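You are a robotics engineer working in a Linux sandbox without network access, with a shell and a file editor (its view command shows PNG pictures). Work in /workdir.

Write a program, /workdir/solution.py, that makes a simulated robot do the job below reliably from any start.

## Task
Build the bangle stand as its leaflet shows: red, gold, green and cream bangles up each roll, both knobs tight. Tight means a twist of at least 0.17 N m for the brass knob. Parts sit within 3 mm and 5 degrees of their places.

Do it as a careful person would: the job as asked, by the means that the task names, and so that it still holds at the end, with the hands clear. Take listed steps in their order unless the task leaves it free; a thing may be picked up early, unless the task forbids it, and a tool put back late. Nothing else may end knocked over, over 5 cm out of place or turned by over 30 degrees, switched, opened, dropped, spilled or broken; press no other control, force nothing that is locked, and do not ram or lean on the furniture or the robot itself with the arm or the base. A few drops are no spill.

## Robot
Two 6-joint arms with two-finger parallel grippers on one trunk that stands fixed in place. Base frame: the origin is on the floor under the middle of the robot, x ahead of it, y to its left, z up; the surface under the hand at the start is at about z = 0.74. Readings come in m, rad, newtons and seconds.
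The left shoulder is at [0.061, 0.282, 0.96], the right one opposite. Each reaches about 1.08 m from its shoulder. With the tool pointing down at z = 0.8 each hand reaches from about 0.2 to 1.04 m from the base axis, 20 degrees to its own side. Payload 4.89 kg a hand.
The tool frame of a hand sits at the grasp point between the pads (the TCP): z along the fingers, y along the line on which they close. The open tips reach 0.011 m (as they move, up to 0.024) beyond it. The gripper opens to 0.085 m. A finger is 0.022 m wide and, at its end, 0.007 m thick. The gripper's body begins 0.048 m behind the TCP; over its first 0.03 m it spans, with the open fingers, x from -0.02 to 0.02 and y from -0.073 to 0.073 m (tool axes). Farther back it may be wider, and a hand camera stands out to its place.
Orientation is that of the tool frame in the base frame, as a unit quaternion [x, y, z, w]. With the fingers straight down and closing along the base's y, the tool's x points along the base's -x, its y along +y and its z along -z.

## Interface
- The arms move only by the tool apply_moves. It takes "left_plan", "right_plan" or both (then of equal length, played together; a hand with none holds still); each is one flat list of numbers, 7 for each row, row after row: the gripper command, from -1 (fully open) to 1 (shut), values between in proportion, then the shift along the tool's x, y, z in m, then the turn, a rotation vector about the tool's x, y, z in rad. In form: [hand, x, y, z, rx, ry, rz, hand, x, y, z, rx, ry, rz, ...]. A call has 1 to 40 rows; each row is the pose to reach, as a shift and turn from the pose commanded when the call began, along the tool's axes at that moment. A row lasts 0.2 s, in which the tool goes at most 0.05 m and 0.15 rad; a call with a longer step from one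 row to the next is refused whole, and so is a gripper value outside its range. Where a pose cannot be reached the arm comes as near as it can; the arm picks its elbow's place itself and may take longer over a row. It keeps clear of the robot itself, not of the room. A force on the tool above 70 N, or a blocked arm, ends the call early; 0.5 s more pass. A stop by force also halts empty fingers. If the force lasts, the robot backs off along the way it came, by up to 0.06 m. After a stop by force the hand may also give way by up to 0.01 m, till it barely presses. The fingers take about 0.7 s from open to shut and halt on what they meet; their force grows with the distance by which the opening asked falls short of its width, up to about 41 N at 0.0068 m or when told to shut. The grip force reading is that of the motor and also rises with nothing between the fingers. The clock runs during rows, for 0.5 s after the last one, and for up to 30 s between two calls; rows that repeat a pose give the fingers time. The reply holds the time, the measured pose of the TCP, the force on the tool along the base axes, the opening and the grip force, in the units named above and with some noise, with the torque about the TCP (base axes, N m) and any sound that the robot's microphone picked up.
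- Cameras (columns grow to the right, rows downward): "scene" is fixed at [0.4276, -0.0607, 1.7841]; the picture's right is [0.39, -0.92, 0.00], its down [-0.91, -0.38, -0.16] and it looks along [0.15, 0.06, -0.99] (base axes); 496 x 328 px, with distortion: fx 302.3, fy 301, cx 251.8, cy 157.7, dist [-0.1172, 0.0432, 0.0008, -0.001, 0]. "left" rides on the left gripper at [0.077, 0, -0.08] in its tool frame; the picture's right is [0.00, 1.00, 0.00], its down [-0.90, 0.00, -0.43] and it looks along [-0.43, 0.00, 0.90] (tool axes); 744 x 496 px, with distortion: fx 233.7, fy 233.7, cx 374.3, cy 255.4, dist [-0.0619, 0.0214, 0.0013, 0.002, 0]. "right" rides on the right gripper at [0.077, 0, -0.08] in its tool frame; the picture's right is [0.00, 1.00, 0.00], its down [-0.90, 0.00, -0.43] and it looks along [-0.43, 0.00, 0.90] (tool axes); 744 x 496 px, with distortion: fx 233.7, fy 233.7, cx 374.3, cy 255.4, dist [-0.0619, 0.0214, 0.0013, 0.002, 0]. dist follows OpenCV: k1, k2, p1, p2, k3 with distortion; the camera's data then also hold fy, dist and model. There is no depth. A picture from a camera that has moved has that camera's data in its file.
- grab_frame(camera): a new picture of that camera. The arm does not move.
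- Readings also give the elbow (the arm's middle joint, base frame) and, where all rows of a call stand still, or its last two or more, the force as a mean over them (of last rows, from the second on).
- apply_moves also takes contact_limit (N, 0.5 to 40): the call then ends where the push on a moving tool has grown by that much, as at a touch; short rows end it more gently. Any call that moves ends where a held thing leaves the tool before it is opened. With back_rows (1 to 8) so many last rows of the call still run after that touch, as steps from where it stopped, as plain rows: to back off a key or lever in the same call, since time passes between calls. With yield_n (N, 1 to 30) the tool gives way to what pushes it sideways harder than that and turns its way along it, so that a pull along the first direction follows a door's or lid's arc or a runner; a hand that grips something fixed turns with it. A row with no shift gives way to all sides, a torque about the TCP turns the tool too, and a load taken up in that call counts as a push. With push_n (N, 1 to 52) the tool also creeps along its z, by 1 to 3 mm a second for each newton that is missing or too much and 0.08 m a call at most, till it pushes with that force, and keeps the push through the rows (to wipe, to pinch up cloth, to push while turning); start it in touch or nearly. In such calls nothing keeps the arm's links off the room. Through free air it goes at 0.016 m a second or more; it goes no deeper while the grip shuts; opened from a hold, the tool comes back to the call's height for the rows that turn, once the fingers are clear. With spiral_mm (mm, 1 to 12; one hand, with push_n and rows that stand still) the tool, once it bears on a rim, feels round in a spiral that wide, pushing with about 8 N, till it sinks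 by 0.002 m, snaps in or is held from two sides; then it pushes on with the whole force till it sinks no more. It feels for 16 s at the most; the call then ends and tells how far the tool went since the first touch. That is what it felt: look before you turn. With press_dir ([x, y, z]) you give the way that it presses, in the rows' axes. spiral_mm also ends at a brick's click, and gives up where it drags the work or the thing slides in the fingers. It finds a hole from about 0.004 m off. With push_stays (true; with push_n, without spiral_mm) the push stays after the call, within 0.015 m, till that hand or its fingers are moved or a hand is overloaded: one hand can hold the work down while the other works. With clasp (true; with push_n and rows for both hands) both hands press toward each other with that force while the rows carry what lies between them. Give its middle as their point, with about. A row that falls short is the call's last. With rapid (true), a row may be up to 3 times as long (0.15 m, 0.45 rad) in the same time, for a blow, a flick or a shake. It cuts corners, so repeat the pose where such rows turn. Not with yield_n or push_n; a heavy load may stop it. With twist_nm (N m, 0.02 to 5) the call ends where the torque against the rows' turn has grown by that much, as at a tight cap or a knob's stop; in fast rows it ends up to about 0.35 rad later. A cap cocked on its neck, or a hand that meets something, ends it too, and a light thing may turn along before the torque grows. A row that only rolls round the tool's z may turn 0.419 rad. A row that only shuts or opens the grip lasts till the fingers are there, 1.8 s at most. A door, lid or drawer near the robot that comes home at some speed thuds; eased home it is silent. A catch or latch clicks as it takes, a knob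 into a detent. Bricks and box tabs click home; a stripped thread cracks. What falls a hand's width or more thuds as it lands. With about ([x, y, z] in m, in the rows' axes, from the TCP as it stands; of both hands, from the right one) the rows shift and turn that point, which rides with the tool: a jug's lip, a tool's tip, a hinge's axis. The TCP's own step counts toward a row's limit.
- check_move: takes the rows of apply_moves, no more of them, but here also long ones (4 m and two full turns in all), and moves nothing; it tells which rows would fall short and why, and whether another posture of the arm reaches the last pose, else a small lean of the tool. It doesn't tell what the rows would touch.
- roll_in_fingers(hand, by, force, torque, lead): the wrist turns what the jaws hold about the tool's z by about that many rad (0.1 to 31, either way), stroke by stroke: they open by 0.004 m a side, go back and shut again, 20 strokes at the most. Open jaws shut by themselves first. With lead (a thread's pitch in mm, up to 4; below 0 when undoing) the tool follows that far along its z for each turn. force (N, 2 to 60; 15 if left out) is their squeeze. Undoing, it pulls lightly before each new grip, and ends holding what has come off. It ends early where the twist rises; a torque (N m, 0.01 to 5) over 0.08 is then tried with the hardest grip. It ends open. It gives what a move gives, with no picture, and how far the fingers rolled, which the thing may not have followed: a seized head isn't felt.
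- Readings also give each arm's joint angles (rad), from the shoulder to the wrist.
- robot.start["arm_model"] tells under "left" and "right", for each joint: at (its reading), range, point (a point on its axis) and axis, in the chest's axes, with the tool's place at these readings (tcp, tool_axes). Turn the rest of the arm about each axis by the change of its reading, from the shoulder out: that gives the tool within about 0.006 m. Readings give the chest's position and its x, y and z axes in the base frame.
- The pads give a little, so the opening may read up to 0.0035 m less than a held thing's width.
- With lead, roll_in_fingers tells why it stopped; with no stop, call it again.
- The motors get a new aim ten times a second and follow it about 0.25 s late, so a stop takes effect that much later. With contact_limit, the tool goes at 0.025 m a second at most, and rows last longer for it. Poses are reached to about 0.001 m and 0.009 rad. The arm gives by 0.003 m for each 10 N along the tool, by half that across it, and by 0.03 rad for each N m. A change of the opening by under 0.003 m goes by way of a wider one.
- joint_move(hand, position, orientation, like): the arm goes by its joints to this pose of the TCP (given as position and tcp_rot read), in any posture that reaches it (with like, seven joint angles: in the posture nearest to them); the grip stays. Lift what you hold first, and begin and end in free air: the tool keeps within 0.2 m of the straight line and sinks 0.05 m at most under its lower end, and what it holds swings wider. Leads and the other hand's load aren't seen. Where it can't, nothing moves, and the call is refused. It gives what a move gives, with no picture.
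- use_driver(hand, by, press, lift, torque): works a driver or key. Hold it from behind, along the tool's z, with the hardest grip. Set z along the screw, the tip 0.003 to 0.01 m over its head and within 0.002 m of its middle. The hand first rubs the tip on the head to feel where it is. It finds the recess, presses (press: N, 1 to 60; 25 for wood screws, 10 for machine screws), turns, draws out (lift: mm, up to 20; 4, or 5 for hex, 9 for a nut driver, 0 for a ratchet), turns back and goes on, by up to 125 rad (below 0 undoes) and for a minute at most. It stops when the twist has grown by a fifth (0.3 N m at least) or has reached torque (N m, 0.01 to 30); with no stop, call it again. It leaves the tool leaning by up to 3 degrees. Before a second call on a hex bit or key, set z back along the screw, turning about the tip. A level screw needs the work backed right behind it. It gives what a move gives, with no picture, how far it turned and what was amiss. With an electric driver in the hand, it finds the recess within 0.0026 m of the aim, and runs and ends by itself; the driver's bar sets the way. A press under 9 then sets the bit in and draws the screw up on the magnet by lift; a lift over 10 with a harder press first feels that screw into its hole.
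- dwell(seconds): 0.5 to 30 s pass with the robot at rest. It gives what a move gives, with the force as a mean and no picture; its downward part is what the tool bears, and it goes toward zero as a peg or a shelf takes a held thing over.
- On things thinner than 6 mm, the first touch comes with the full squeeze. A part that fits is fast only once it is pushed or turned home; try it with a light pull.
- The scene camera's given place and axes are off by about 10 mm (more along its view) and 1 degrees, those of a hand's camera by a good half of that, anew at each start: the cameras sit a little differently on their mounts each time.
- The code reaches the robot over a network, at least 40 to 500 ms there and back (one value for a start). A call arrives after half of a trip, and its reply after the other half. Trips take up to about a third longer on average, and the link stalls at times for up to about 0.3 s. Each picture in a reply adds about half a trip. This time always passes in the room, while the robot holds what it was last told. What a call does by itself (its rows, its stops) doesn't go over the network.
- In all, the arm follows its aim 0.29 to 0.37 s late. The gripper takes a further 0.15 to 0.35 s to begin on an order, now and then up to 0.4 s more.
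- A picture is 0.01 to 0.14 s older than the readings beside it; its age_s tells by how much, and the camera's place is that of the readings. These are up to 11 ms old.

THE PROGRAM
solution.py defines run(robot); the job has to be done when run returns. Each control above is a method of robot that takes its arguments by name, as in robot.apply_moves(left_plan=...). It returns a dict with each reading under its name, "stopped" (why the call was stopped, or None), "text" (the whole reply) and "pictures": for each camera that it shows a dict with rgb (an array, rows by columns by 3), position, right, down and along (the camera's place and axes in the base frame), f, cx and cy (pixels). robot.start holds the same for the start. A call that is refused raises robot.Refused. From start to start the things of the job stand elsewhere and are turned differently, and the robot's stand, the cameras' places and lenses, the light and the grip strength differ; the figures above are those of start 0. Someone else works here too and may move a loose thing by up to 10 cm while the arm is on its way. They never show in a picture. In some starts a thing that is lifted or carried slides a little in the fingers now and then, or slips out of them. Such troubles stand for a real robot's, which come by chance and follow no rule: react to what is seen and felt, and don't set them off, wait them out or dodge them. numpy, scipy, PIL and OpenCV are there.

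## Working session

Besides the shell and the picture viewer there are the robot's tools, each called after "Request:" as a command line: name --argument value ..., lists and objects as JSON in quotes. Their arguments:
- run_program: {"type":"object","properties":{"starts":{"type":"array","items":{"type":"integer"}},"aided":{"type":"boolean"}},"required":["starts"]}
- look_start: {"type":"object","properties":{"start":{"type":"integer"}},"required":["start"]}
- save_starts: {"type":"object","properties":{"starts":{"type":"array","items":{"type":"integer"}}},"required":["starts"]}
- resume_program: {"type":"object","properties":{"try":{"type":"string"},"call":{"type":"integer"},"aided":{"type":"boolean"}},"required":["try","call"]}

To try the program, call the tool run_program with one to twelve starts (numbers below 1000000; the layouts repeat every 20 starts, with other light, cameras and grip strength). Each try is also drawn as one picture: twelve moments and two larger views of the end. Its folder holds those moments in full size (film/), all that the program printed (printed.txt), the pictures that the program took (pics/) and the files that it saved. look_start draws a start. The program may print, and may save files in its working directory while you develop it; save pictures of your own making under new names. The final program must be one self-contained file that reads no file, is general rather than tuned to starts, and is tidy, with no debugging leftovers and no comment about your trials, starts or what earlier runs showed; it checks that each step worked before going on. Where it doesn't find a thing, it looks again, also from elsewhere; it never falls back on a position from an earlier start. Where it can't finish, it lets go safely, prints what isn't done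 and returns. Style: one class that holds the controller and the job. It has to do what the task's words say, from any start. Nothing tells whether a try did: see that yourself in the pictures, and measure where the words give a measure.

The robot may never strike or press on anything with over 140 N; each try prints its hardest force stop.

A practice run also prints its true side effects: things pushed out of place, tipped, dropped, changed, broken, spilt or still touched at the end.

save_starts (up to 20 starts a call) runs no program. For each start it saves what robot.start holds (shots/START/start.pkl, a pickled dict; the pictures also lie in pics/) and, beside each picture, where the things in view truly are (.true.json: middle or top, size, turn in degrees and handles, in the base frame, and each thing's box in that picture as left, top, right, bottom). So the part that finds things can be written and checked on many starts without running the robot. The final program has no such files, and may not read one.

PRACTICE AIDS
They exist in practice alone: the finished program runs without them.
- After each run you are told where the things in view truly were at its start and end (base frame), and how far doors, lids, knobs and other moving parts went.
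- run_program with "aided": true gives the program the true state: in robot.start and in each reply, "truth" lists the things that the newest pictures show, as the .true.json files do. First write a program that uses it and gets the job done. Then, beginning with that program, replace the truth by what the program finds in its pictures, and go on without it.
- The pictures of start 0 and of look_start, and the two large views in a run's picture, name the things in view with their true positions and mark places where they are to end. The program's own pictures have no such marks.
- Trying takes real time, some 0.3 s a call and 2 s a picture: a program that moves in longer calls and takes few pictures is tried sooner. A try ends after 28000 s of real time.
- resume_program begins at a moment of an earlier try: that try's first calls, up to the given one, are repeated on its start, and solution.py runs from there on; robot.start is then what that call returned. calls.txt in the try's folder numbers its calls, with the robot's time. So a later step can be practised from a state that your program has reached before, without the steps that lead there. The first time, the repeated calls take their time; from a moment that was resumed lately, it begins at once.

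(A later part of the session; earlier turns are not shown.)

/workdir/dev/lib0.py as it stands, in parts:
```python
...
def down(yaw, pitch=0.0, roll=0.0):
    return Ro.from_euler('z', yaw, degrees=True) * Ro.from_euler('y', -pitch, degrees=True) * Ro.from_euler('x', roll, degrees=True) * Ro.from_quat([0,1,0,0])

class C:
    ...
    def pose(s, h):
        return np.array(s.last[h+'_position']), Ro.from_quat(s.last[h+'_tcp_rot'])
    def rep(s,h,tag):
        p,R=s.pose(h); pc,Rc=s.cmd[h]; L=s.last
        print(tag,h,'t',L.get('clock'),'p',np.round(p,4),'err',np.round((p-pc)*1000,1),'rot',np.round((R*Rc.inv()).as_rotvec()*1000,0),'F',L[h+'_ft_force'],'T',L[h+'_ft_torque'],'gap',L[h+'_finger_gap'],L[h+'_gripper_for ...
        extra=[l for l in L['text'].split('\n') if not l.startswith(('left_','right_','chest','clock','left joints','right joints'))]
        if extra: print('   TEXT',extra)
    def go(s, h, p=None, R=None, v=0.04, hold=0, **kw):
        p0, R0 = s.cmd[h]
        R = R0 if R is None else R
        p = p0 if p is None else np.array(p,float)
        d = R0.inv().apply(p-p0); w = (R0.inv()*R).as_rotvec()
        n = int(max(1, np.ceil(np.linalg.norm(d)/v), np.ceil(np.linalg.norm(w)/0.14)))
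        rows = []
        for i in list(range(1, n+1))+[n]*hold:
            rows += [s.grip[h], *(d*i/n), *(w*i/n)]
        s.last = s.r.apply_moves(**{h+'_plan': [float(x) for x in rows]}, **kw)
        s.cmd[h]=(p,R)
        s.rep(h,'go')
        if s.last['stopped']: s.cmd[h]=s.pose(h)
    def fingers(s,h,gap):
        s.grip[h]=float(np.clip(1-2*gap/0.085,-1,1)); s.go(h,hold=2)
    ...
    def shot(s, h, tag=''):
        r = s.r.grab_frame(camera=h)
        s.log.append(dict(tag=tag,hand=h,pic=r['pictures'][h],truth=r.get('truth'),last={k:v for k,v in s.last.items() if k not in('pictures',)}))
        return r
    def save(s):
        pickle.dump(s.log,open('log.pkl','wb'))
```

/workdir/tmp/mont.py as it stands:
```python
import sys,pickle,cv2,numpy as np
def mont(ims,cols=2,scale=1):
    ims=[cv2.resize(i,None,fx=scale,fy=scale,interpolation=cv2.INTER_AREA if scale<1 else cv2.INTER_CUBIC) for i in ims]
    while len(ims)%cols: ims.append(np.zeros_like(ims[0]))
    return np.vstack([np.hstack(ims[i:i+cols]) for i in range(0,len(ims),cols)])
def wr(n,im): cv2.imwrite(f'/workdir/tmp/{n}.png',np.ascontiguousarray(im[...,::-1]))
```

Request:
run_program --starts '[0]' --aided true

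```text
start 0: the program ran to its end; ended at 306 s after 237 calls; force stops 0; side effects: none; picture: runs/005_start0/film.png
truly, at the start (base frame, m): granite base middle [0.681, 0.056, 0.802], turned -85.0 degrees; bangle middle [0.429, 0.21, 0.747], turned -108.0 degrees; bangle middle [0.712, -0.156, 0.747], turned 144.0 degrees; bangle middle [0.774, -0.299, 0.747], turned 118.0 degrees; bangle middle [0.792, -0.05, 0.747], turned 94.0 degrees; bangle middle [0.679, 0.283, 0.747], turned 172.0 degrees; bangle middle [0.562, -0.263, 0.747], turned 33.0 degrees; bangle middle [0.552, 0.131, 0.747], turned -78.0 degrees; bangle middle [0.8, 0.14, 0.747], turned -110.0 degrees; flocked roll middle [0.539, 0.264, 0.779], turned 170.0 degrees; flocked roll middle [0.816, -0.157, 0.779], turned 10.0 degrees; carrying bar middle [0.533, -0.031, 0.746], turned -110.0 degrees; brass knob middle [0.783, 0.304, 0.751], turned 158.0 degrees; brass knob middle [0.561, -0.15, 0.751], turned 160.0 degrees; leg clamp middle [0.62, -0.405, 0.744], turned 0.0 degrees; clamp screw middle [0.67, -0.405, 0.754], turned 90.0 degrees
truly, at the end (base frame, m): granite base middle [0.681, 0.056, 0.802], turned -85.0 degrees; bangle middle [0.677, 0.108, 0.769], turned -107.0 degrees; bangle middle [0.686, 0.004, 0.769], turned 145.0 degrees; bangle middle [0.685, 0.005, 0.783], turned 119.0 degrees; bangle middle [0.677, 0.108, 0.783], turned 95.0 degrees; bangle middle [0.679, 0.108, 0.797], turned 173.0 degrees; bangle middle [0.686, 0.004, 0.797], turned 32.0 degrees; bangle middle [0.677, 0.108, 0.811], turned -77.0 degrees; bangle middle [0.685, 0.004, 0.811], turned -110.0 degrees; flocked roll middle [0.677, 0.108, 0.801], turned 170.0 degrees;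 flocked roll middle [0.685, 0.004, 0.801], turned 10.0 degrees; carrying bar middle [0.533, -0.031, 0.746], turned -110.0 degrees; brass knob middle [0.783, 0.304, 0.751], turned 158.0 degrees; brass knob middle [0.561, -0.15, 0.751], turned 160.0 degrees; leg clamp middle [0.62, -0.405, 0.744], turned 0.0 degrees; clamp screw middle [0.67, -0.405, 0.754], turned 90.0 degrees
[0.8006 0.1395 0.7628] err [-0.7 -0.1 -0.1] rot [-2.  0.  0.] F [-0.3, -0.7, 0.3] T [0.01, 0.0, 0.01] gap 0.0629 24.4 None
go left t 287.8 p [0.8001 0.1397 0.9689] err [ 0.1 -0.3 -1.1] rot [-2.  0.  0.] F [-0.3, -0.6, 0.8] T [-0.01, 0.0, 0.01] gap 0.0629 24.0 None
go left t 289.7 p [0.6848 0.0044 0.9696] err [-0.9  0.2 -0.4] rot [-2.  0.  0.] F [-0.3, -0.1, 0.4] T [0.05, 0.0, 0.03] gap 0.0629 24.0 None
go left t 291.0 p [0.6858 0.0042 0.8711] err [0.1 0.  1.1] rot [-2.  4.  0.] F [-0.4, -0.5, -0.2] T [0.0, 0.02, -0.02] gap 0.0629 23.8 None
go left t 292.2 p [0.6847 0.004  0.8687] err [-1.  -0.2 -0.2] rot [ 0. -2. -0.] F [-0.1, -0.3, -0.4] T [0.0, -0.01, 0.01] gap 0.0629 23.9 None
    servo resid [-1.  -0.2 -1.3]
go left t 293.4 p [0.6864 0.0046 0.8705] err [-0.3  0.2  0.3] rot [-2.  2.  0.] F [-0.2, -0.1, -0.7] T [-0.03, 0.02, -0.01] gap 0.0629 24.2 None
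    servo resid [0.7 0.4 0.5]
go left t 294.5 p [0.6854 0.0042 0.8705] err [-0.6  0.2  0.8] rot [-4.  6.  0.] F [-0.2, 0.5, -0.2] T [-0.01, -0.03, 0.01] gap 0.0629 24.0 None
    servo resid [-0.3  0.   0.5]
go left t 295.6 p [0.6862 0.0047 0.8691] err [-0.2  0.7 -0.1] rot [-2.  0. -0.] F [-0.9, 0.1, -0.2] T [-0.01, -0.02, -0.03] gap 0.0629 24.4 None
    servo resid [ 0.5  0.5 -0.9]
go left t 298.5 p [0.6858 0.004  0.8268] err [-0.6  0.  17.6] rot [-2.  0. -0.] F [0.7, 0.5, 1.5] T [-0.03, -0.01, 0.0] gap 0.0629 23.7 stopped in row 11 (left hand): the force on the tool changed by as much as was asked; the commanded pose now lies on the row's line, as far along as the tool got
   TEXT ["stopped in row 11 (left hand): the force on the tool changed by as much as was asked; the commanded pose now lies on the row's line, as far along as the tool got"]
go left t 299.5 p [0.6859 0.004  0.8278] err [0.1 0.  0. ] rot [0. 0. 0.] F [-0.2, -0.3, -0.6] T [0.0, -0.02, 0.0] gap 0.0629 24.4 None
go left t 301.3 p [0.6859 0.004  0.8279] err [0.1 0.  0.1] rot [0. 0. 0.] F [-0.3, 0.1, 0.6] T [-0.01, 0.01, 0.01] gap 0.0729 0.1 None
go left t 302.7 p [0.6859 0.0049 0.9278] err [0.1 0.9 0. ] rot [0. 0. 0.] F [-0.3, 0.7, -0.3] T [-0.02, -0.03, -0.04] gap 0.0729 0.0 None
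go left t 305.7 p [0.5499 0.3789 0.9705] err [-0.1 -1.1  0.5] rot [-4. -2. -0.] F [-0.2, 0.1, 0.0] T [-0.02, -0.01, 0.01] gap 0.0729 0.2 None
[([0.677, 0.108, 0.769], 0), ([0.686, 0.004, 0.769], 0), ([0.685, 0.005, 0.783], 0), ([0.677, 0.108, 0.783], 0), ([0.679, 0.108, 0.797], 0), ([0.686, 0.004, 0.797], 0), ([0.677, 0.108, 0.811], 0), ([0.685, 0.004, 0.811], 0)]
```

```bash
cd /workdir; grep -v TEXT runs/005_start0/printed.txt | cut -c1-165 | sed 's/ T \[[^]]*\]//' | head -64; grep -E "stopped in" runs/005_start0/printed.txt | grep -v TEXT| cut -c1-170; grep -B1 "^\[" runs/005_start0/printed.txt | grep "^\["
```

```text
go right t 2.2 p [ 0.8158 -0.1561  0.9687] err [-0.7  1.1 -1.3] rot [0. 4. 0.] F [0.4, 0.0, -1.1] gap 0.071 0.0 None
go right t 3.7 p [ 0.8178 -0.1568  0.8422] err [1.3 0.4 0.2] rot [0. 2. 0.] F [-0.5, 0.2, -0.3] gap 0.071 0.1 None
go right t 4.9 p [ 0.8161 -0.1576  0.842 ] err [0.9 0.  0.2] rot [0. 0. 0.] F [0.5, -0.4, -0.2] gap 0.071 0.0 None
    servo resid [-0.4 -0.4 -0. ]
go right t 6.0 p [ 0.816  -0.1575  0.8419] err [ 0.4 -0.3  0.1] rot [0. 0. 0.] F [-0.3, 0.3, -0.6] gap 0.071 0.1 None
    servo resid [-0.5 -0.3 -0.1]
go right t 7.2 p [ 0.8172 -0.1571  0.8417] err [ 1.1 -0.2 -0.2] rot [0. 0. 0.] F [0.3, -0.4, -0.5] gap 0.071 0.0 None
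    servo resid [ 0.7  0.1 -0.3]
go right t 8.3 p [ 0.8161 -0.1575  0.8419] err [ 0.7 -0.5 -0.3] rot [0. 0. 0.] F [-0.5, -0.2, 0.0] gap 0.071 0.2 None
    servo resid [-0.4 -0.3 -0.1]
go right t 9.8 p [ 0.8163 -0.1574  0.8028] err [ 0.9 -0.4  0.6] rot [0. 0. 0.] F [0.1, 0.0, -0.8] gap 0.071 0.0 None
go right t 12.5 p [ 0.8163 -0.1574  0.8028] err [ 0.9 -0.4  0.6] rot [0. 0. 0.] F [-0.3, -0.4, 0.4] gap 0.0501 23.9 None
go right t 14.3 p [ 0.816  -0.1574  0.9704] err [-0.5 -0.2  0.4] rot [0. 2. 0.] F [0.2, 0.8, -1.2] gap 0.0501 24.3 None
go right t 16.4 p [0.6856 0.0046 0.9704] err [-0.1  0.4  0.4] rot [0. 0. 0.] F [0.1, -0.2, -0.2] gap 0.0501 24.1 None
go right t 17.3 p [0.6847 0.0045 0.9329] err [-1.   0.3  0.9] rot [0. 0. 0.] F [-0.3, 0.0, -0.6] gap 0.0501 23.8 None
go right t 18.5 p [0.6862 0.0038 0.9312] err [-0.6 -0.1  0.1] rot [0. 0. 0.] F [0.8, -0.4, -1.3] gap 0.0501 24.3 None
    servo resid [ 0.5 -0.4 -0.8]
go right t 19.6 p [0.6863 0.004  0.9322] err [ 0.  -0.3  0.3] rot [0. 0. 0.] F [-0.6, -0.9, -0.4] gap 0.0501 23.5 None
    servo resid [ 0.6 -0.2  0.2]
go right t 20.8 p [0.6859 0.0049 0.932 ] err [0.2 0.4 0.3] rot [0. 0. 0.] F [0.2, -0.5, -1.0] gap 0.0501 24.1 None
    servo resid [0.2 0.7 0. ]
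go right t 22.0 p [0.6854 0.0042 0.9314] err [-0.2  0.4 -0.3] rot [0. 0. 0.] F [0.1, 0.0, -0.2] gap 0.0501 23.3 None
    servo resid [-0.3  0.  -0.6]
go right t 27.6 p [0.6855 0.0041 0.8249] err [-0.1  0.3  5.2] rot [0. 0. 0.] F [0.7, 0.3, 0.6] gap 0.0501 23.9 stopped in row 23 (right hand)
go right t 29.4 p [0.6854 0.0042 0.8249] err [-0.1  0.1  0. ] rot [0. 0. 0.] F [0.0, -0.1, 0.4] gap 0.0653 0.0 None
go right t 31.0 p [0.6857 0.0029 0.9649] err [ 0.2 -1.2  0. ] rot [0. 0. 0.] F [0.2, -0.5, 0.5] gap 0.0653 0.1 None
go right t 33.9 p [ 0.5499 -0.3298  0.9692] err [-0.1  0.2 -0.8] rot [ 4. -2.  0.] F [0.9, 0.3, -0.4] gap 0.0653 0.1 None
go left t 35.2 p [0.5386 0.2643 0.9699] err [-0.4  0.3 -0.1] rot [0. 2. 0.] F [-1.1, -0.4, 0.3] gap 0.0712 0.1 None
go left t 36.8 p [0.5397 0.2639 0.8424] err [ 0.7 -0.1  0.4] rot [0. 2. 0.] F [-0.5, 0.5, -0.7] gap 0.0712 0.1 None
go left t 37.9 p [0.5386 0.2636 0.8424] err [ 0.3 -0.5  0.8] rot [0. 0. 0.] F [-0.4, -0.3, 0.2] gap 0.0712 0.0 None
    servo resid [-0.4 -0.4  0.4]
go left t 39.3 p [0.5395 0.2641 0.8414] err [ 0.8 -0.4  0.2] rot [0. 0. 0.] F [-1.0, -0.8, 0.7] gap 0.0712 0.1 None
    servo resid [ 0.5  0.1 -0.6]
go left t 40.4 p [0.5387 0.2637 0.8426] err [ 0.5 -0.7  0.8] rot [0. 0. 0.] F [-0.7, 0.9, 0.1] gap 0.0712 0.1 None
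    servo resid [-0.3 -0.3  0.6]
go left t 41.6 p [0.5387 0.2637 0.8414] err [ 0.2 -1.   0.2] rot [0. 0. 0.] F [0.6, 0.3, 0.3] gap 0.0712 0.0 None
    servo resid [-0.3 -0.3 -0.6]
go left t 43.0 p [0.5389 0.2638 0.8017] err [ 0.4 -0.9  0.5] rot [0. 0. 0.] F [0.6, -0.1, 0.0] gap 0.0712 0.1 None
go left t 45.5 p [0.5389 0.2638 0.8014] err [ 0.4 -0.9  0.2] rot [0. 0. 0.] F [-0.8, -0.4, 0.0] gap 0.0498 24.1 None
go left t 47.3 p [0.5389 0.264  0.9695] err [-0.1  0.  -0.5] rot [0. 0. 0.] F [0.5, 0.1, -0.1] gap 0.0498 23.8 None
go left t 49.4 p [0.6772 0.1083 0.9701] err [0.5 0.5 0.1] rot [0. 0. 0.] F [0.4, -0.2, -1.1] gap 0.0498 23.8 None
go left t 50.4 p [0.6768 0.1084 0.9316] err [ 0.1  0.6 -0.4] rot [0. 0. 0.] F [0.5, 0.0, -1.2] gap 0.0498 23.6 None
go left t 51.5 p [0.6767 0.1084 0.9318] err [ 0.2  1.2 -0.6] rot [0. 0. 0.] F [-0.1, -0.4, 0.1] gap 0.0498 24.0 None
    servo resid [ 0.   0.6 -0.2]
go left t 52.6 p [0.6765 0.1064 0.9324] err [-0.  -0.2 -0.2] rot [0. 0. 0.] F [0.1, 0.1, -1.8] gap 0.0498 23.8 None
    servo resid [-0.2 -1.4  0.4]
go left t 53.8 p [0.677  0.1077 0.9322] err [ 0.3 -0.3 -0. ] rot [0. 0. 0.] F [0.4, 0.2, -0.7] gap 0.0498 24.2 None
    servo resid [ 0.3 -0.1  0.2]
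go left t 55.0 p [0.6765 0.1086 0.932 ] err [ 0.2  0.5 -0. ] rot [0. 0. 0.] F [1.1, -0.2, -1.0] gap 0.0498 23.5 None
    servo resid [-0.2  0.8  0. ]
go left t 60.6 p [0.6766 0.1077 0.8234] err [ 0.3 -0.4  3.4] rot [0. 0. 0.] F [-0.5, -0.5, 0.4] gap 0.0498 23.9 stopped in row 23 (left hand): 
go left t 62.6 p [0.6766 0.1077 0.8234] err [0. 0. 0.] rot [0. 0. 0.] F [-0.6, -0.3, -0.2] gap 0.065 0.0 None
go left t 64.2 p [0.6768 0.1077 0.964 ] err [0.2 0.  0.6] rot [ 0. -2.  0.] F [-0.8, -0.4, 0.0] gap 0.065 0.1 None
go left t 66.6 p [0.5502 0.3805 0.9697] err [ 0.2  0.5 -0.3] rot [-4. -2.  0.] F [0.1, 0.8, 0.7] gap 0.065 0.1 None
go left t 68.6 p [0.4295 0.2111 0.9707] err [0.5 1.1 0.7] rot [ 0. -4.  0.] F [-0.2, -0.5, 0.2] gap 0.0834 0.0 None
go left t 70.3 p [0.4292 0.2105 0.8032] err [0.2 0.5 0.2] rot [-2.  0.  0.] F [0.4, 1.0, 0.4] gap 0.0834 0.0 None
go left t 71.5 p [0.4289 0.2099 0.8031] err [0.1 0.4 0.3] rot [-2. -2.  0.] F [0.5, 0.0, -0.7] gap 0.0834 0.2 None
    servo resid [-0.1 -0.1  0.1]
go left t 72.9 p [0.4294 0.2096 0.7627] err [ 0.6  0.1 -0.1] rot [-2. -2.  0.] F [0.4, 0.1, 0.2] gap 0.0834 0.0 None
go left t 74.9 p [0.4293 0.2096 0.7627] err [ 0.5  0.1 -0.1] rot [-2. -2.  0.] F [0.7, -0.9, -0.2] gap 0.0624 23.8 None
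go left t 76.9 p [0.4281 0.2099 0.9711] err [-0.9 -0.1  1.1] rot [-2. -2.  0.] F [0.0, -0.3, -0.5] gap 0.0624 23.1 None
go left t 79.2 p [0.6763 0.1075 0.9704] err [-0.4 -0.3  0.4] rot [-2.  0.  0.] F [0.0, -0.8, -0.6] gap 0.0624 24.3 None
go left t 80.5 p [0.677  0.108  0.8705] err [0.3 0.2 0.5] rot [-2. -2.  0.] F [0.8, -0.2, -0.2] gap 0.0624 23.9 None
go left t 81.7 p [0.6766 0.1077 0.8697] err [0.3 0.1 0.2] rot [-2. -2.  0.] F [0.0, -1.3, 0.0] gap 0.0624 23.3 None
go right t 27.6 p [0.6855 0.0041 0.8249] err [-0.1  0.3  5.2] rot [0. 0. 0.] F [0.7, 0.3, 0.6] T [-0.01, -0.04, -0.03] gap 0.0501 23.9 stopped in row 23 (right hand): the
go left t 60.6 p [0.6766 0.1077 0.8234] err [ 0.3 -0.4  3.4] rot [0. 0. 0.] F [-0.5, -0.5, 0.4] T [0.0, -0.01, -0.01] gap 0.0498 23.9 stopped in row 23 (left hand): the f
go left t 86.4 p [0.6772 0.1074 0.8161] err [ 0.8 -0.3  6.3] rot [-4. -4.  0.] F [-1.3, -0.2, 0.5] T [-0.03, -0.05, 0.02] gap 0.0624 23.5 stopped in row 13 (left hand): t
go right t 115.0 p [0.6857 0.0045 0.816 ] err [-0.2  0.7  6.2] rot [0. 0. 0.] F [-0.6, -0.3, 0.8] T [-0.04, 0.04, -0.01] gap 0.0627 24.1 stopped in row 12 (right hand): t
go right t 140.6 p [0.6851 0.0048 0.8161] err [-0.5 -0.5  5.2] rot [2. 0. 0.] F [-0.7, -0.1, 1.8] T [0.02, -0.06, -0.03] gap 0.0626 23.6 stopped in row 13 (right hand): t
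go right t 174.0 p [0.6766 0.1075 0.816 ] err [0.5 0.2 5.1] rot [0. 2. 0.] F [-0.8, -0.2, 1.6] T [0.03, -0.02, -0.03] gap 0.0628 23.9 stopped in row 12 (right hand): the 
go left t 208.1 p [0.6774 0.1074 0.8161] err [-1.1 -0.8  6.8] rot [2. 0. 0.] F [0.1, 0.0, 0.6] T [0.02, -0.02, 0.01] gap 0.0627 24.6 stopped in row 13 (left hand): the fo
go right t 237.2 p [0.685  0.0041 0.816 ] err [-0.8  0.2  7.4] rot [0. 0. 0.] F [0.0, -0.1, 1.3] T [0.02, 0.02, 0.01] gap 0.0629 24.1 stopped in row 13 (right hand): the 
go left t 269.6 p [0.6772 0.1077 0.8274] err [ 0.8  0.4 16.6] rot [0. 0. 0.] F [0.4, -0.8, 1.5] T [-0.01, -0.05, 0.01] gap 0.0616 20.4 stopped in row 12 (left hand): the 
go left t 298.5 p [0.6858 0.004  0.8268] err [-0.6  0.  17.6] rot [-2.  0. -0.] F [0.7, 0.5, 1.5] T [-0.03, -0.01, 0.0] gap 0.0629 23.7 stopped in row 11 (left hand): the
[([0.677, 0.108, 0.769], 0)]
[([0.677, 0.108, 0.769], 0), ([0.686, 0.004, 0.769], 0)]
[([0.677, 0.108, 0.769], 0), ([0.686, 0.004, 0.769], 0), ([0.685, 0.005, 0.783], 0)]
[([0.677, 0.108, 0.769], 0), ([0.686, 0.004, 0.769], 0), ([0.685, 0.005, 0.783], 0), ([0.677, 0.108, 0.783], 0)]
[([0.677, 0.108, 0.769], 0), ([0.686, 0.004, 0.769], 0), ([0.685, 0.005, 0.783], 0), ([0.677, 0.108, 0.783], 0), ([0.679, 0.108, 0.797], 0)]
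[([0.677, 0.108, 0.769], 0), ([0.686, 0.004, 0.769], 0), ([0.685, 0.005, 0.783], 0), ([0.677, 0.108, 0.783], 0), ([0.679, 0.108, 0.797], 0), ([0.685, 0.004, 0.797], 0)]
[([0.677, 0.108, 0.769], 0), ([0.686, 0.004, 0.769], 0), ([0.685, 0.005, 0.783], 0), ([0.677, 0.108, 0.783], 0), ([0.679, 0.108, 0.797], 0), ([0.685, 0.004, 0.797], 0), ([0.677, 0.108, 0.811], 0)]
[([0.677, 0.108, 0.769], 0), ([0.686, 0.004, 0.769], 0), ([0.685, 0.005, 0.783], 0), ([0.677, 0.108, 0.783], 0), ([0.679, 0.108, 0.797], 0), ([0.686, 0.004, 0.797], 0), ([0.677, 0.108, 0.811], 0), ([0.685, 0.004, 0.811], 0)]
```

View /workdir/runs/005_start0/film.png

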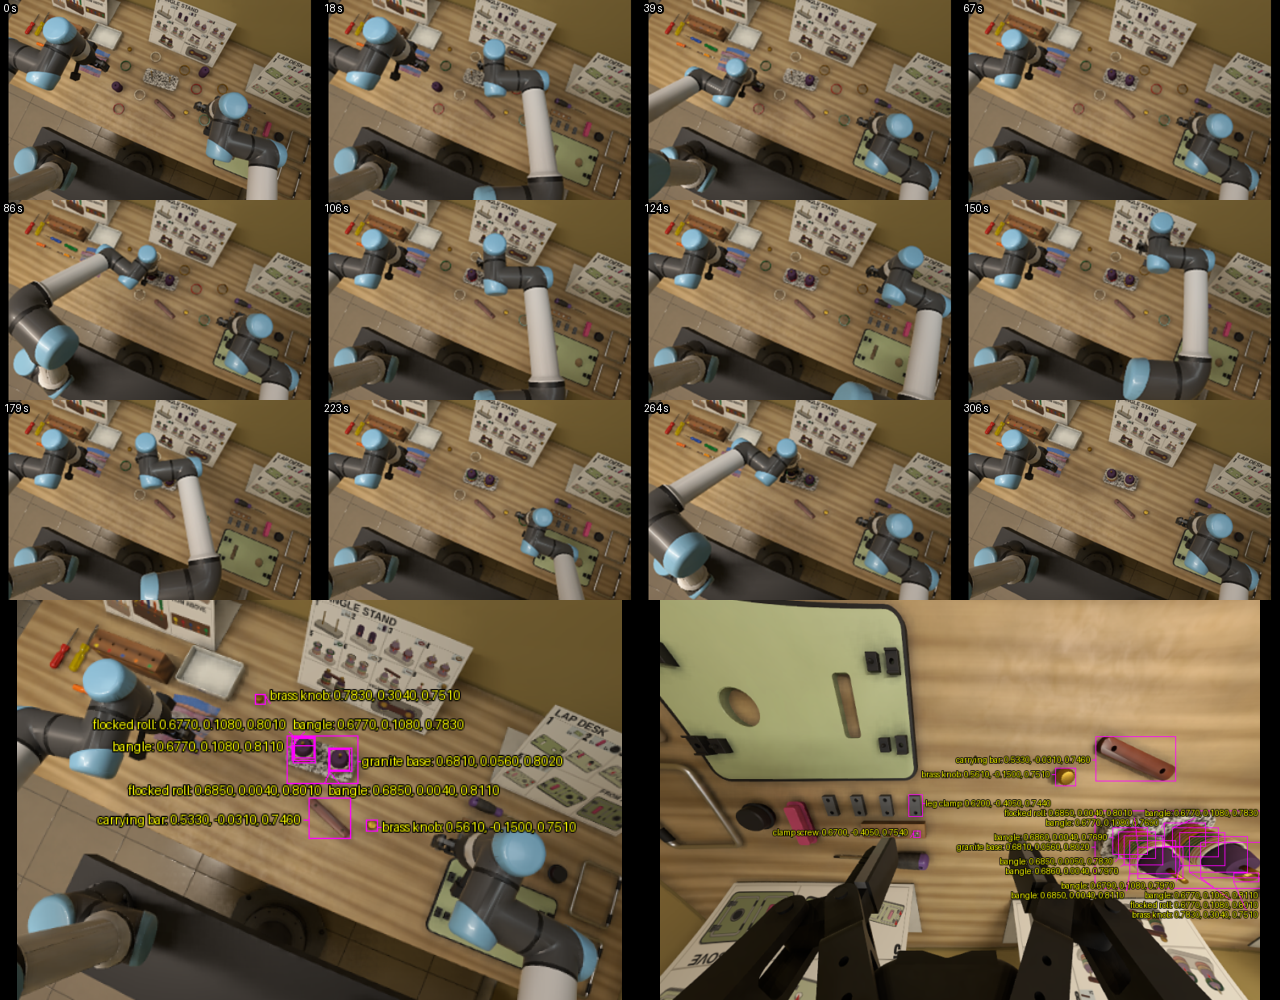

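```bash
cd /workdir; cat > dev/e4.py <<'E'
def run(robot):
    c = C(robot)
    def rel(h,d,**kw): c.go(h,c.cmd[h][0]+np.array(d),**kw)
    B=np.array([0.6812,0.056]); u=np.array([np.cos(np.radians(-85)),np.sin(np.radians(-85))])
    rod={'right':B+0.052*u,'left':B-0.052*u}
    h='right'
    c.go(h,[0.6,-0.2,0.9],down(0))
    print('--- small steps')
    for d in [0.0003]*4+[-0.0003]*4: rel(h,[d,0,0],hold=1)
    print('--- zero steps')
    for d in [0]*2: rel(h,[d,0,0],hold=4)
    print('--- up/down fast')
    for d in [0.02,-0.02]*3: rel(h,[0,0,d])
    print('--- up/down slow')
    for d in [0.02,-0.02]*3: rel(h,[0,0,d],v=0.004,contact_limit=10)
    print('--- up/down slow plain')
    for d in [0.02,-0.02]*2: rel(h,[0,0,d],v=0.002)
    def pick(h,xy,z,w,gap,yaw=0,tag=''):
        R=down(yaw); c.grip[h]=1-2*min(0.085,w+0.022)/0.085
        c.go(h,[*xy,0.92],R); c.go(h,[*xy,z+0.04],R); c.shot(h,'pre'+tag)
        rel(h,[0,0,-0.04],v=0.01); c.fingers(h,gap); c.shot(h,'grip'+tag)
        c.go(h,[*xy,0.94],R); c.shot(h,'held'+tag)
    pick(h,(0.533,-0.0306),0.766,0.028,0.022,-110.0,'bar')
    c.go(h,[*B,0.94],down(-85)); c.go(h,[*B,0.898]); c.shot(h,'over')
    rel(h,[0,0,-0.036],v=0.004,contact_limit=5); c.shot(h,'seated')
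    c.fingers(h,0.045); rel(h,[0,0,0.08]); r=c.shot(h,'after')
    print([ t for t in r['truth'] if t['name']=='carrying bar'])
    pick(h,(0.561,-0.1503),0.7695,0.027,0.022,0,'knob')
    c.go(h,[*rod[h],0.94]); c.go(h,[*rod[h],0.90]); c.shot(h,'over')
    rel(h,[0,0,-0.02],v=0.002,contact_limit=4); r=c.shot(h,'seated')
    print([ t for t in r['truth'] if t['name']=='brass knob'])
    c.save()
E
cat dev/lib0.py dev/e4.py > solution.py
```

```text
(no output)
```

Request:
resume_program --try "runs/005_start0" --call 237 --aided true

```text
start 0: the program ran to its end; ended at 382 s after 56 calls; force stops 0; side effects: bg knob1 is still touched; picture: runs/006_start0/film.png
truly, at the start (base frame, m): granite base middle [0.681, 0.056, 0.802], turned -85.0 degrees; bangle middle [0.429, 0.21, 0.747], turned -108.0 degrees; bangle middle [0.712, -0.156, 0.747], turned 144.0 degrees; bangle middle [0.774, -0.299, 0.747], turned 118.0 degrees; bangle middle [0.792, -0.05, 0.747], turned 94.0 degrees; bangle middle [0.679, 0.283, 0.747], turned 172.0 degrees; bangle middle [0.562, -0.263, 0.747], turned 33.0 degrees; bangle middle [0.552, 0.131, 0.747], turned -78.0 degrees; bangle middle [0.8, 0.14, 0.747], turned -110.0 degrees; flocked roll middle [0.539, 0.264, 0.779], turned 170.0 degrees; flocked roll middle [0.816, -0.157, 0.779], turned 10.0 degrees; carrying bar middle [0.533, -0.031, 0.746], turned -110.0 degrees; brass knob middle [0.783, 0.304, 0.751], turned 158.0 degrees; brass knob middle [0.561, -0.15, 0.751], turned 160.0 degrees; leg clamp middle [0.62, -0.405, 0.744], turned 0.0 degrees; clamp screw middle [0.67, -0.405, 0.754], turned 90.0 degrees
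truly, at the end (base frame, m): granite base middle [0.681, 0.056, 0.802], turned -85.0 degrees; bangle middle [0.677, 0.108, 0.769], turned -107.0 degrees; bangle middle [0.686, 0.004, 0.769], turned 145.0 degrees; bangle middle [0.685, 0.005, 0.783], turned 119.0 degrees; bangle middle [0.677, 0.108, 0.783], turned 95.0 degrees; bangle middle [0.679, 0.108, 0.797], turned 173.0 degrees; bangle middle [0.686, 0.004, 0.797], turned 32.0 degrees; bangle middle [0.677, 0.108, 0.811], turned -77.0 degrees; bangle middle [0.685, 0.004, 0.811], turned -110.0 degrees; flocked roll middle [0.677, 0.108, 0.801], turned 170.0 degrees; flocked roll middle [0.685, 0.004, 0.801], turned 10.0 degrees; carrying bar middle [0.679, 0.054, 0.87], turned -82.0 degrees; brass knob middle [0.783, 0.304, 0.751], turned 158.0 degrees; brass knob middle [0.687, 0.005, 0.888], turned 164.0 degrees; duster middle [0.633, 0.484, 0.746], its own corners [[0.551, 0.399, 0.744], [0.711, 0.405, 0.741], [0.699, 0.563, 0.743], [0.545, 0.558, 0.741]], 80% lying open; bangle leaflet middle [0.973, 0.012, 0.873], turned -91.0 degrees
ed in row 5 (right hand): the force on the tool changed by as much as was asked; the commanded pose now lies on the row's line, as far along as the tool got
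   TEXT ["stopped in row 5 (right hand): the force on the tool changed by as much as was asked; the commanded pose now lies on the row's line, as far along as the tool got"]
go right t 366.5 p [0.6814 0.055  0.8904] err [-0.1  0.  -0.1] rot [0. 0. 0.] F [-0.4, -0.3, -0.1] T [-0.03, 0.0, -0.01] gap 0.045 0.1 None
go right t 367.6 p [0.6819 0.0553 0.9707] err [0.4 0.3 0.2] rot [3. 0. 0.] F [0.1, -0.2, 1.2] T [-0.02, 0.02, 0.03] gap 0.045 0.0 None
[{'name': 'carrying bar', 'centre': [0.682, 0.054, 0.87], 'size': [0.148, 0.028, 0.012], 'yaw': -85.0, 'tilt': 0, 'foot_top_z': [0.864, 0.876]}]
go right t 370.6 p [ 0.5619 -0.1501  0.9209] err [0.9 0.2 0.9] rot [4. 0. 4.] F [0.3, -0.6, 0.6] T [0.02, -0.02, 0.0] gap 0.0493 0.0 None
go right t 372.0 p [ 0.5607 -0.1504  0.8112] err [-0.3 -0.1  1.7] rot [0. 2. 4.] F [0.7, 0.0, -0.3] T [0.0, 0.04, 0.01] gap 0.0493 0.0 None
go right t 373.8 p [ 0.5608 -0.1503  0.7704] err [-0.2  0.   0.9] rot [0. 0. 4.] F [0.1, 0.2, -0.2] T [-0.04, 0.01, 0.01] gap 0.0493 0.0 None
go right t 375.8 p [ 0.5606 -0.1503  0.7703] err [-0.4  0.   0.8] rot [2. 0. 4.] F [0.4, 1.2, 0.9] T [0.0, 0.01, 0.01] gap 0.0265 23.6 None
go right t 377.7 p [ 0.5606 -0.1498  0.9414] err [-0.4  0.5  1.4] rot [0. 2. 4.] F [0.0, -0.1, -1.3] T [0.01, -0.01, 0.0] gap 0.0265 23.7 None
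go right t 379.6 p [0.6853 0.0052 0.94  ] err [-0.4  1.   0. ] rot [-2.  2.  4.] F [-1.0, -0.2, -0.2] T [-0.06, 0.0, 0.02] gap 0.0265 23.3 None
go right t 380.6 p [0.6859 0.0053 0.9057] err [0.2 1.1 5.7] rot [-2. -2.  2.] F [-0.2, -0.1, 10.4] T [-0.02, -0.05, -0.02] gap 0.0265 23.8 None
go right t 381.9 p [0.6858 0.0052 0.9042] err [ 0.1  1.  24.2] rot [-2. -4.  2.] F [0.3, 0.0, -0.1] T [-0.02, -0.02, 0.02] gap 0.026 21.4 stopped in row 3 (right hand): the force on the tool changed by as much as was asked; the commanded pose now lies on the row's line, as far along as the tool got
   TEXT ["stopped in row 3 (right hand): the force on the tool changed by as much as was asked; the commanded pose now lies on the row's line, as far along as the tool got"]
[{'name': 'brass knob', 'centre': [0.783, 0.304, 0.751], 'size': [0.027, 0.027, 0.022], 'yaw': 158.0, 'tilt': 0, 'foot_top_z': [0.74, 0.762]}, {'name': 'brass knob', 'centre': [0.687, 0.005, 0.888], 'size': [0.027, 0.027, 0.022], 'yaw': 164.0, 'tilt': 4, 'foot_top_z': [0.876, 0.9]}]
```

```bash
cd /workdir; d=$(ls -d runs/* | tail -1); echo $d; cat $d/printed.txt | grep -v TEXT | cut -c1-175 | sed 's/ T \[[^]]*\]//' | head -42; tail -3 $d/calls.txt
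```

```text
runs/006_start0
go right t 307.3 p [ 0.599  -0.2007  0.9002] err [-1.  -0.7  0.2] rot [-4.  2.  0.] F [0.4, 0.1, -0.6] gap 0.0852 0.1 None
--- small steps
go right t 308.4 p [ 0.5998 -0.2006  0.9003] err [-0.5 -0.6  0.3] rot [0. 0. 0.] F [-0.3, 0.3, -0.6] gap 0.0852 0.1 None
go right t 309.6 p [ 0.5998 -0.2006  0.9004] err [-0.8 -0.6  0.4] rot [0. 0. 0.] F [0.3, -0.4, -0.5] gap 0.0852 0.0 None
go right t 310.7 p [ 0.6007 -0.2005  0.9003] err [-0.2 -0.5  0.3] rot [0. 0. 0.] F [0.5, -0.6, 0.1] gap 0.0852 0.1 None
go right t 311.9 p [ 0.6007 -0.2005  0.9003] err [-0.5 -0.5  0.3] rot [0. 0. 0.] F [-1.2, -0.4, 0.9] gap 0.0852 0.0 None
go right t 313.1 p [ 0.6007 -0.2005  0.9003] err [-0.2 -0.5  0.3] rot [0. 0. 0.] F [-0.7, 0.1, 0.5] gap 0.0852 0.1 None
go right t 314.2 p [ 0.6007 -0.2005  0.9003] err [ 0.1 -0.5  0.3] rot [0. 0. 0.] F [0.4, 1.0, -0.1] gap 0.0852 0.1 None
go right t 315.4 p [ 0.6007 -0.2005  0.9003] err [ 0.4 -0.5  0.3] rot [0. 0. 0.] F [0.0, -0.1, 0.0] gap 0.0852 0.0 None
go right t 316.5 p [ 0.5998 -0.2006  0.9003] err [-0.2 -0.6  0.3] rot [ 0. -2.  0.] F [0.2, 0.8, -0.7] gap 0.0852 0.1 None
--- zero steps
go right t 318.3 p [ 0.5998 -0.2006  0.9002] err [-0.2 -0.6  0.2] rot [0. 0. 0.] F [-0.9, 0.7, 0.3] gap 0.0852 0.1 None
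go right t 320.1 p [ 0.5998 -0.2006  0.9002] err [-0.2 -0.6  0.2] rot [0. 0. 0.] F [0.0, 0.3, 0.7] gap 0.0852 0.0 None
--- up/down fast
go right t 321.0 p [ 0.5998 -0.2005  0.9201] err [-0.2 -0.5  0.1] rot [ 0. -2.  0.] F [-0.3, 0.3, -0.1] gap 0.0852 0.1 None
go right t 322.0 p [ 0.6001 -0.2005  0.9002] err [ 0.1 -0.5  0.2] rot [0. 0. 0.] F [-0.9, -0.7, -0.2] gap 0.0852 0.1 None
go right t 322.9 p [ 0.6002 -0.2013  0.9201] err [ 0.2 -1.3  0.1] rot [ 0. -2.  0.] F [0.4, -0.5, 0.1] gap 0.0852 0.0 None
go right t 323.9 p [ 0.6004 -0.2009  0.9009] err [ 0.4 -0.9  0.9] rot [0. 0. 0.] F [0.1, 0.1, 0.0] gap 0.0852 0.0 None
go right t 324.8 p [ 0.5998 -0.1999  0.9199] err [-0.2  0.1 -0.1] rot [ 0. -2.  0.] F [-0.3, 0.3, 1.1] gap 0.0852 0.0 None
go right t 325.8 p [ 0.5995 -0.2003  0.9002] err [-0.5 -0.3  0.2] rot [0. 0. 0.] F [-0.2, 0.4, -0.1] gap 0.0852 0.0 None
--- up/down slow
go right t 327.7 p [ 0.5997 -0.2003  0.9198] err [-0.3 -0.3 -0.2] rot [ 0. -2.  0.] F [0.4, -0.9, -0.3] gap 0.0852 0.1 None
go right t 329.7 p [ 0.6001 -0.2     0.9002] err [0.1 0.  0.2] rot [0. 0. 0.] F [-0.4, 0.4, 0.1] gap 0.0852 0.0 None
go right t 331.7 p [ 0.5999 -0.2004  0.9203] err [-0.1 -0.4  0.3] rot [ 0. -2.  0.] F [0.7, -0.7, 0.3] gap 0.0852 0.1 None
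go right t 333.6 p [ 0.6001 -0.2004  0.9004] err [ 0.1 -0.4  0.4] rot [0. 0. 0.] F [0.1, -1.1, -0.4] gap 0.0852 0.1 None
go right t 335.6 p [ 0.6    -0.2003  0.92  ] err [ 0.  -0.3  0. ] rot [ 0. -2.  0.] F [-0.4, 0.5, 0.2] gap 0.0852 0.1 None
go right t 337.5 p [ 0.5998 -0.2001  0.8996] err [-0.2 -0.1 -0.4] rot [0. 0. 0.] F [-0.4, 0.1, -0.3] gap 0.0852 0.0 None
--- up/down slow plain
go right t 340.5 p [ 0.6007 -0.1998  0.9196] err [ 0.7  0.2 -0.4] rot [0. 0. 0.] F [-0.4, -0.6, -0.6] gap 0.0852 0.1 None
go right t 343.4 p [ 0.6006 -0.201   0.9   ] err [ 0.6 -1.   0. ] rot [0. 0. 0.] F [0.1, 0.5, 0.4] gap 0.0852 0.1 None
go right t 346.4 p [ 0.5999 -0.2005  0.9197] err [-0.1 -0.5 -0.3] rot [0. 0. 0.] F [-1.4, 0.9, 0.5] gap 0.0852 0.0 None
go right t 349.4 p [ 0.5999 -0.2006  0.9002] err [-0.1 -0.6  0.2] rot [0. 0. 0.] F [0.0, -0.7, 0.2] gap 0.0852 0.2 None
go right t 352.9 p [ 0.533  -0.0309  0.9194] err [ 0.  -0.3 -0.6] rot [-2. -1. -2.] F [0.9, -0.2, -0.2] gap 0.0503 0.0 None
go right t 354.2 p [ 0.5339 -0.0316  0.8069] err [ 0.9 -1.   0.9] rot [0. 0. 1.] F [0.4, -0.1, -0.2] gap 0.0503 0.2 None
go right t 356.1 p [ 0.5336 -0.0308  0.7665] err [ 0.6 -0.2  0.5] rot [-2. -1.  1.] F [0.4, -0.5, 0.5] gap 0.0503 0.0 None
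go right t 358.1 p [ 0.5336 -0.0308  0.7665] err [ 0.6 -0.2  0.5] rot [0. 0. 1.] F [-0.7, 0.5, 0.4] gap 0.0283 31.8 None
go right t 359.9 p [ 0.5331 -0.031   0.9388] err [ 0.1 -0.4 -1.2] rot [0. 0. 1.] F [-0.8, 0.0, -0.5] gap 0.0283 32.2 None
go right t 361.8 p [0.6803 0.0546 0.9404] err [-0.9 -1.4  0.4] rot [ 4. -1. -1.] F [0.6, -0.2, -1.3] gap 0.0283 31.8 None
go right t 362.9 p [0.6814 0.055  0.8982] err [ 0.2 -1.   0.2] rot [ 6. -3. -1.] F [-0.1, 0.3, -0.2] gap 0.0283 31.9 None
go right t 364.6 p [0.6815 0.055  0.8905] err [ 0.3 -1.  28.5] rot [ 3. -3. -1.] F [0.7, 0.5, 1.5] gap 0.0283 32.0 stopped in row 5 (right hand): the forc
go right t 366.5 p [0.6814 0.055  0.8904] err [-0.1  0.  -0.1] rot [0. 0. 0.] F [-0.4, -0.3, -0.1] gap 0.045 0.1 None
go right t 367.6 p [0.6819 0.0553 0.9707] err [0.4 0.3 0.2] rot [3. 0. 0.] F [0.1, -0.2, 1.2] gap 0.045 0.0 None
291 380.6 s grab_frame
292 381.9 s apply_moves
293 382.0 s grab_frame
```

```bash
cd /workdir; python3 - <<'E'
import sys; sys.path.insert(0,'/workdir/tmp')
from geo import *
L=pickle.load(open('/workdir/runs/005_start0/log.pkl','rb')); M=pickle.load(open('/workdir/runs/006_start0/log.pkl','rb'))
print([(i,l['tag']) for i,l in enumerate(L)][:20],[(i,l['tag']) for i,l in enumerate(M)])
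ims=[L[i]['pic']['rgb'] for i in [0,2,3,5,14,15,16,17,27,29,57,59]]+[M[i]['pic']['rgb'] for i in [2,3,5,8]]
wr('a',mont([i[110:470,180:560] for i in ims],4,1))
E
```

```text
[(0, 'preroll'), (1, 'griproll'), (2, 'heldroll'), (3, 'over'), (4, 'seated'), (5, 'after'), (6, 'preroll'), (7, 'griproll'), (8, 'heldroll'), (9, 'over'), (10, 'seated'), (11, 'after'), (12, 'prebangle'), (13, 'gripbangle'), (14, 'heldbangle'), (15, 'over'), (16, 'seated'), (17, 'after'), (18, 'prebangle'), (19, 'gripbangle')] [(0, 'prebar'), (1, 'gripbar'), (2, 'heldbar'), (3, 'over'), (4, 'seated'), (5, 'after'), (6, 'preknob'), (7, 'gripknob'), (8, 'heldknob'), (9, 'over'), (10, 'seated')]
```

View /workdir/tmp/a.png

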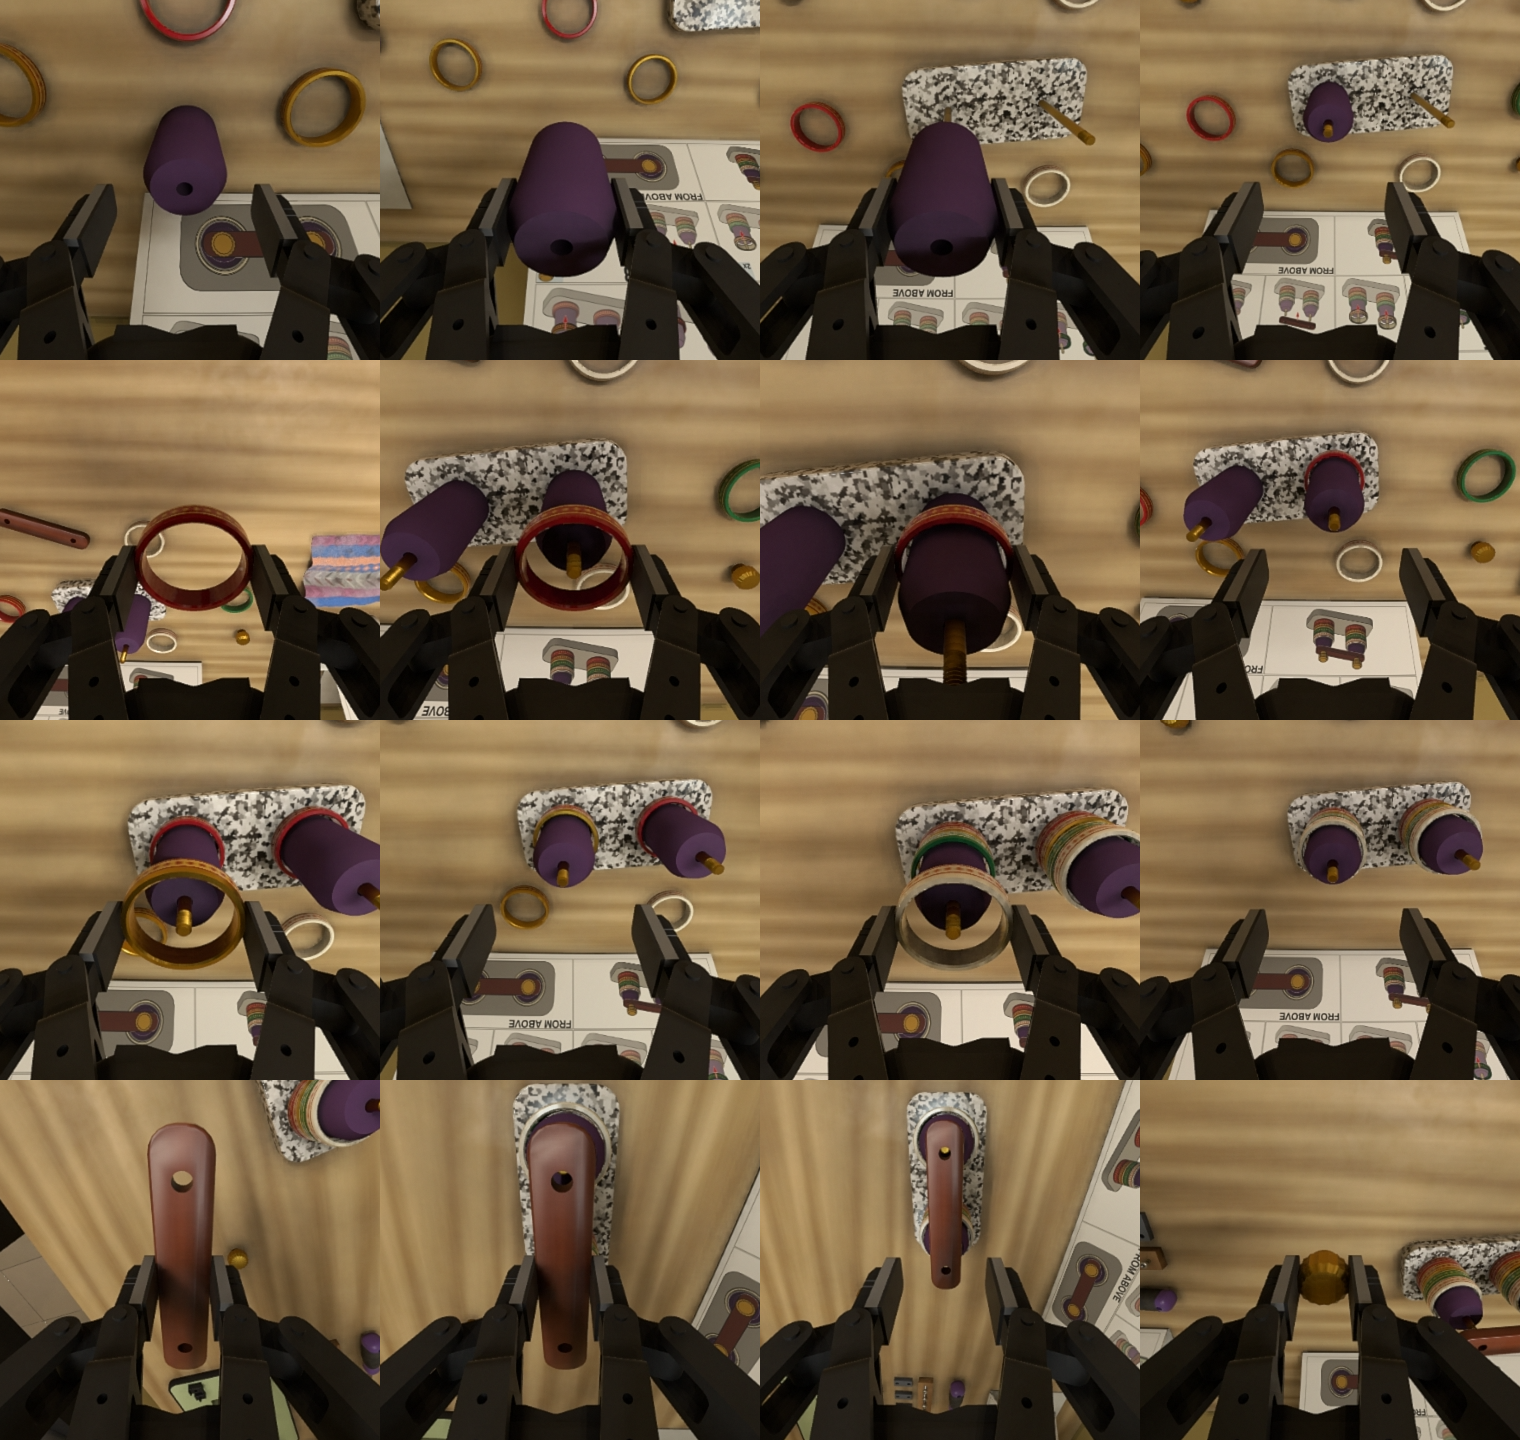

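```bash
cd /workdir; python3 - <<'E'
s=open('dev/lib0.py').read()
s=s.replace("""        if s.last['stopped']: s.cmd[h]=s.pose(h)
""","""        pm=s.pose(h)[0]
        if s.last['stopped'] and np.linalg.norm(p-p0)>1e-6:
            e=(p-p0)/np.linalg.norm(p-p0); s.cmd[h]=(p0+e*((pm-p0)@e),R)
    def rel(s,h,d,**kw): s.go(h,s.cmd[h][0]+np.array(d),**kw)
""").replace("""L['stopped'])""","""(L['stopped'] or '')[:30])""").replace("'right joints'","'right joints','stopped in row'")
open('dev/lib0.py','w').write(s)
E
cat > dev/e5.py <<'E'
def run(robot):
    c = C(robot); rel=c.rel
    c.cmd['right']=(np.array([0.55,-0.33,0.97]),down(0)); c.cmd['left']=(np.array([0.55,0.38,0.97]),down(0))
    B=np.array([0.6812,0.056]); u=np.array([np.cos(np.radians(-85)),np.sin(np.radians(-85))])
    rod={'right':B+0.052*u,'left':B-0.052*u}
    h='right'
    def pick(h,xy,z,w,gap,yaw=0,tag=''):
        R=down(yaw); c.grip[h]=1-2*min(0.085,w+0.022)/0.085
        c.go(h,[*xy,0.92],R); c.go(h,[*xy,z+0.02],R)
        rel(h,[0,0,-0.02],v=0.005,contact_limit=10); c.fingers(h,gap)
        off=R.inv().apply(np.r_[xy,z]-c.pose(h)[0])*[1,0,0]; print('off',off)
        c.go(h,[*xy,0.94],R); c.shot(h,'held'+tag); return off
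    def tr(name):
        r=c.shot(h,'t'); print([ (t['centre'],t['yaw'],t['tilt']) for t in r['truth'] if t['name'] in name])
    off=pick(h,(0.5328,-0.0316),0.766,0.028,0.022,-110.0,'bar')
    xy=B-down(-85).apply(off)[:2]
    c.go(h,[*xy,0.94],down(-85)); c.go(h,[*xy,0.902]); rel(h,[0,0,-0.01],v=0.004,contact_limit=5)
    rel(h,[0,0,-0.03],v=0.004,contact_limit=5); tr(['carrying bar'])
    c.fingers(h,0.045); rel(h,[0,0,0.08]); tr(['carrying bar'])
    off=pick(h,(0.561,-0.1503),0.7695,0.027,0.022,0,'knob')
    xy=rod[h]-down(0).apply(off)[:2]
    c.go(h,[*xy,0.94]); c.go(h,[*xy,0.905])
    rel(h,[0,0,-0.025],v=0.002,contact_limit=4); tr(['brass knob'])
    c.save()
E
cat dev/lib0.py dev/e5.py > solution.py
```

```text
(no output)
```

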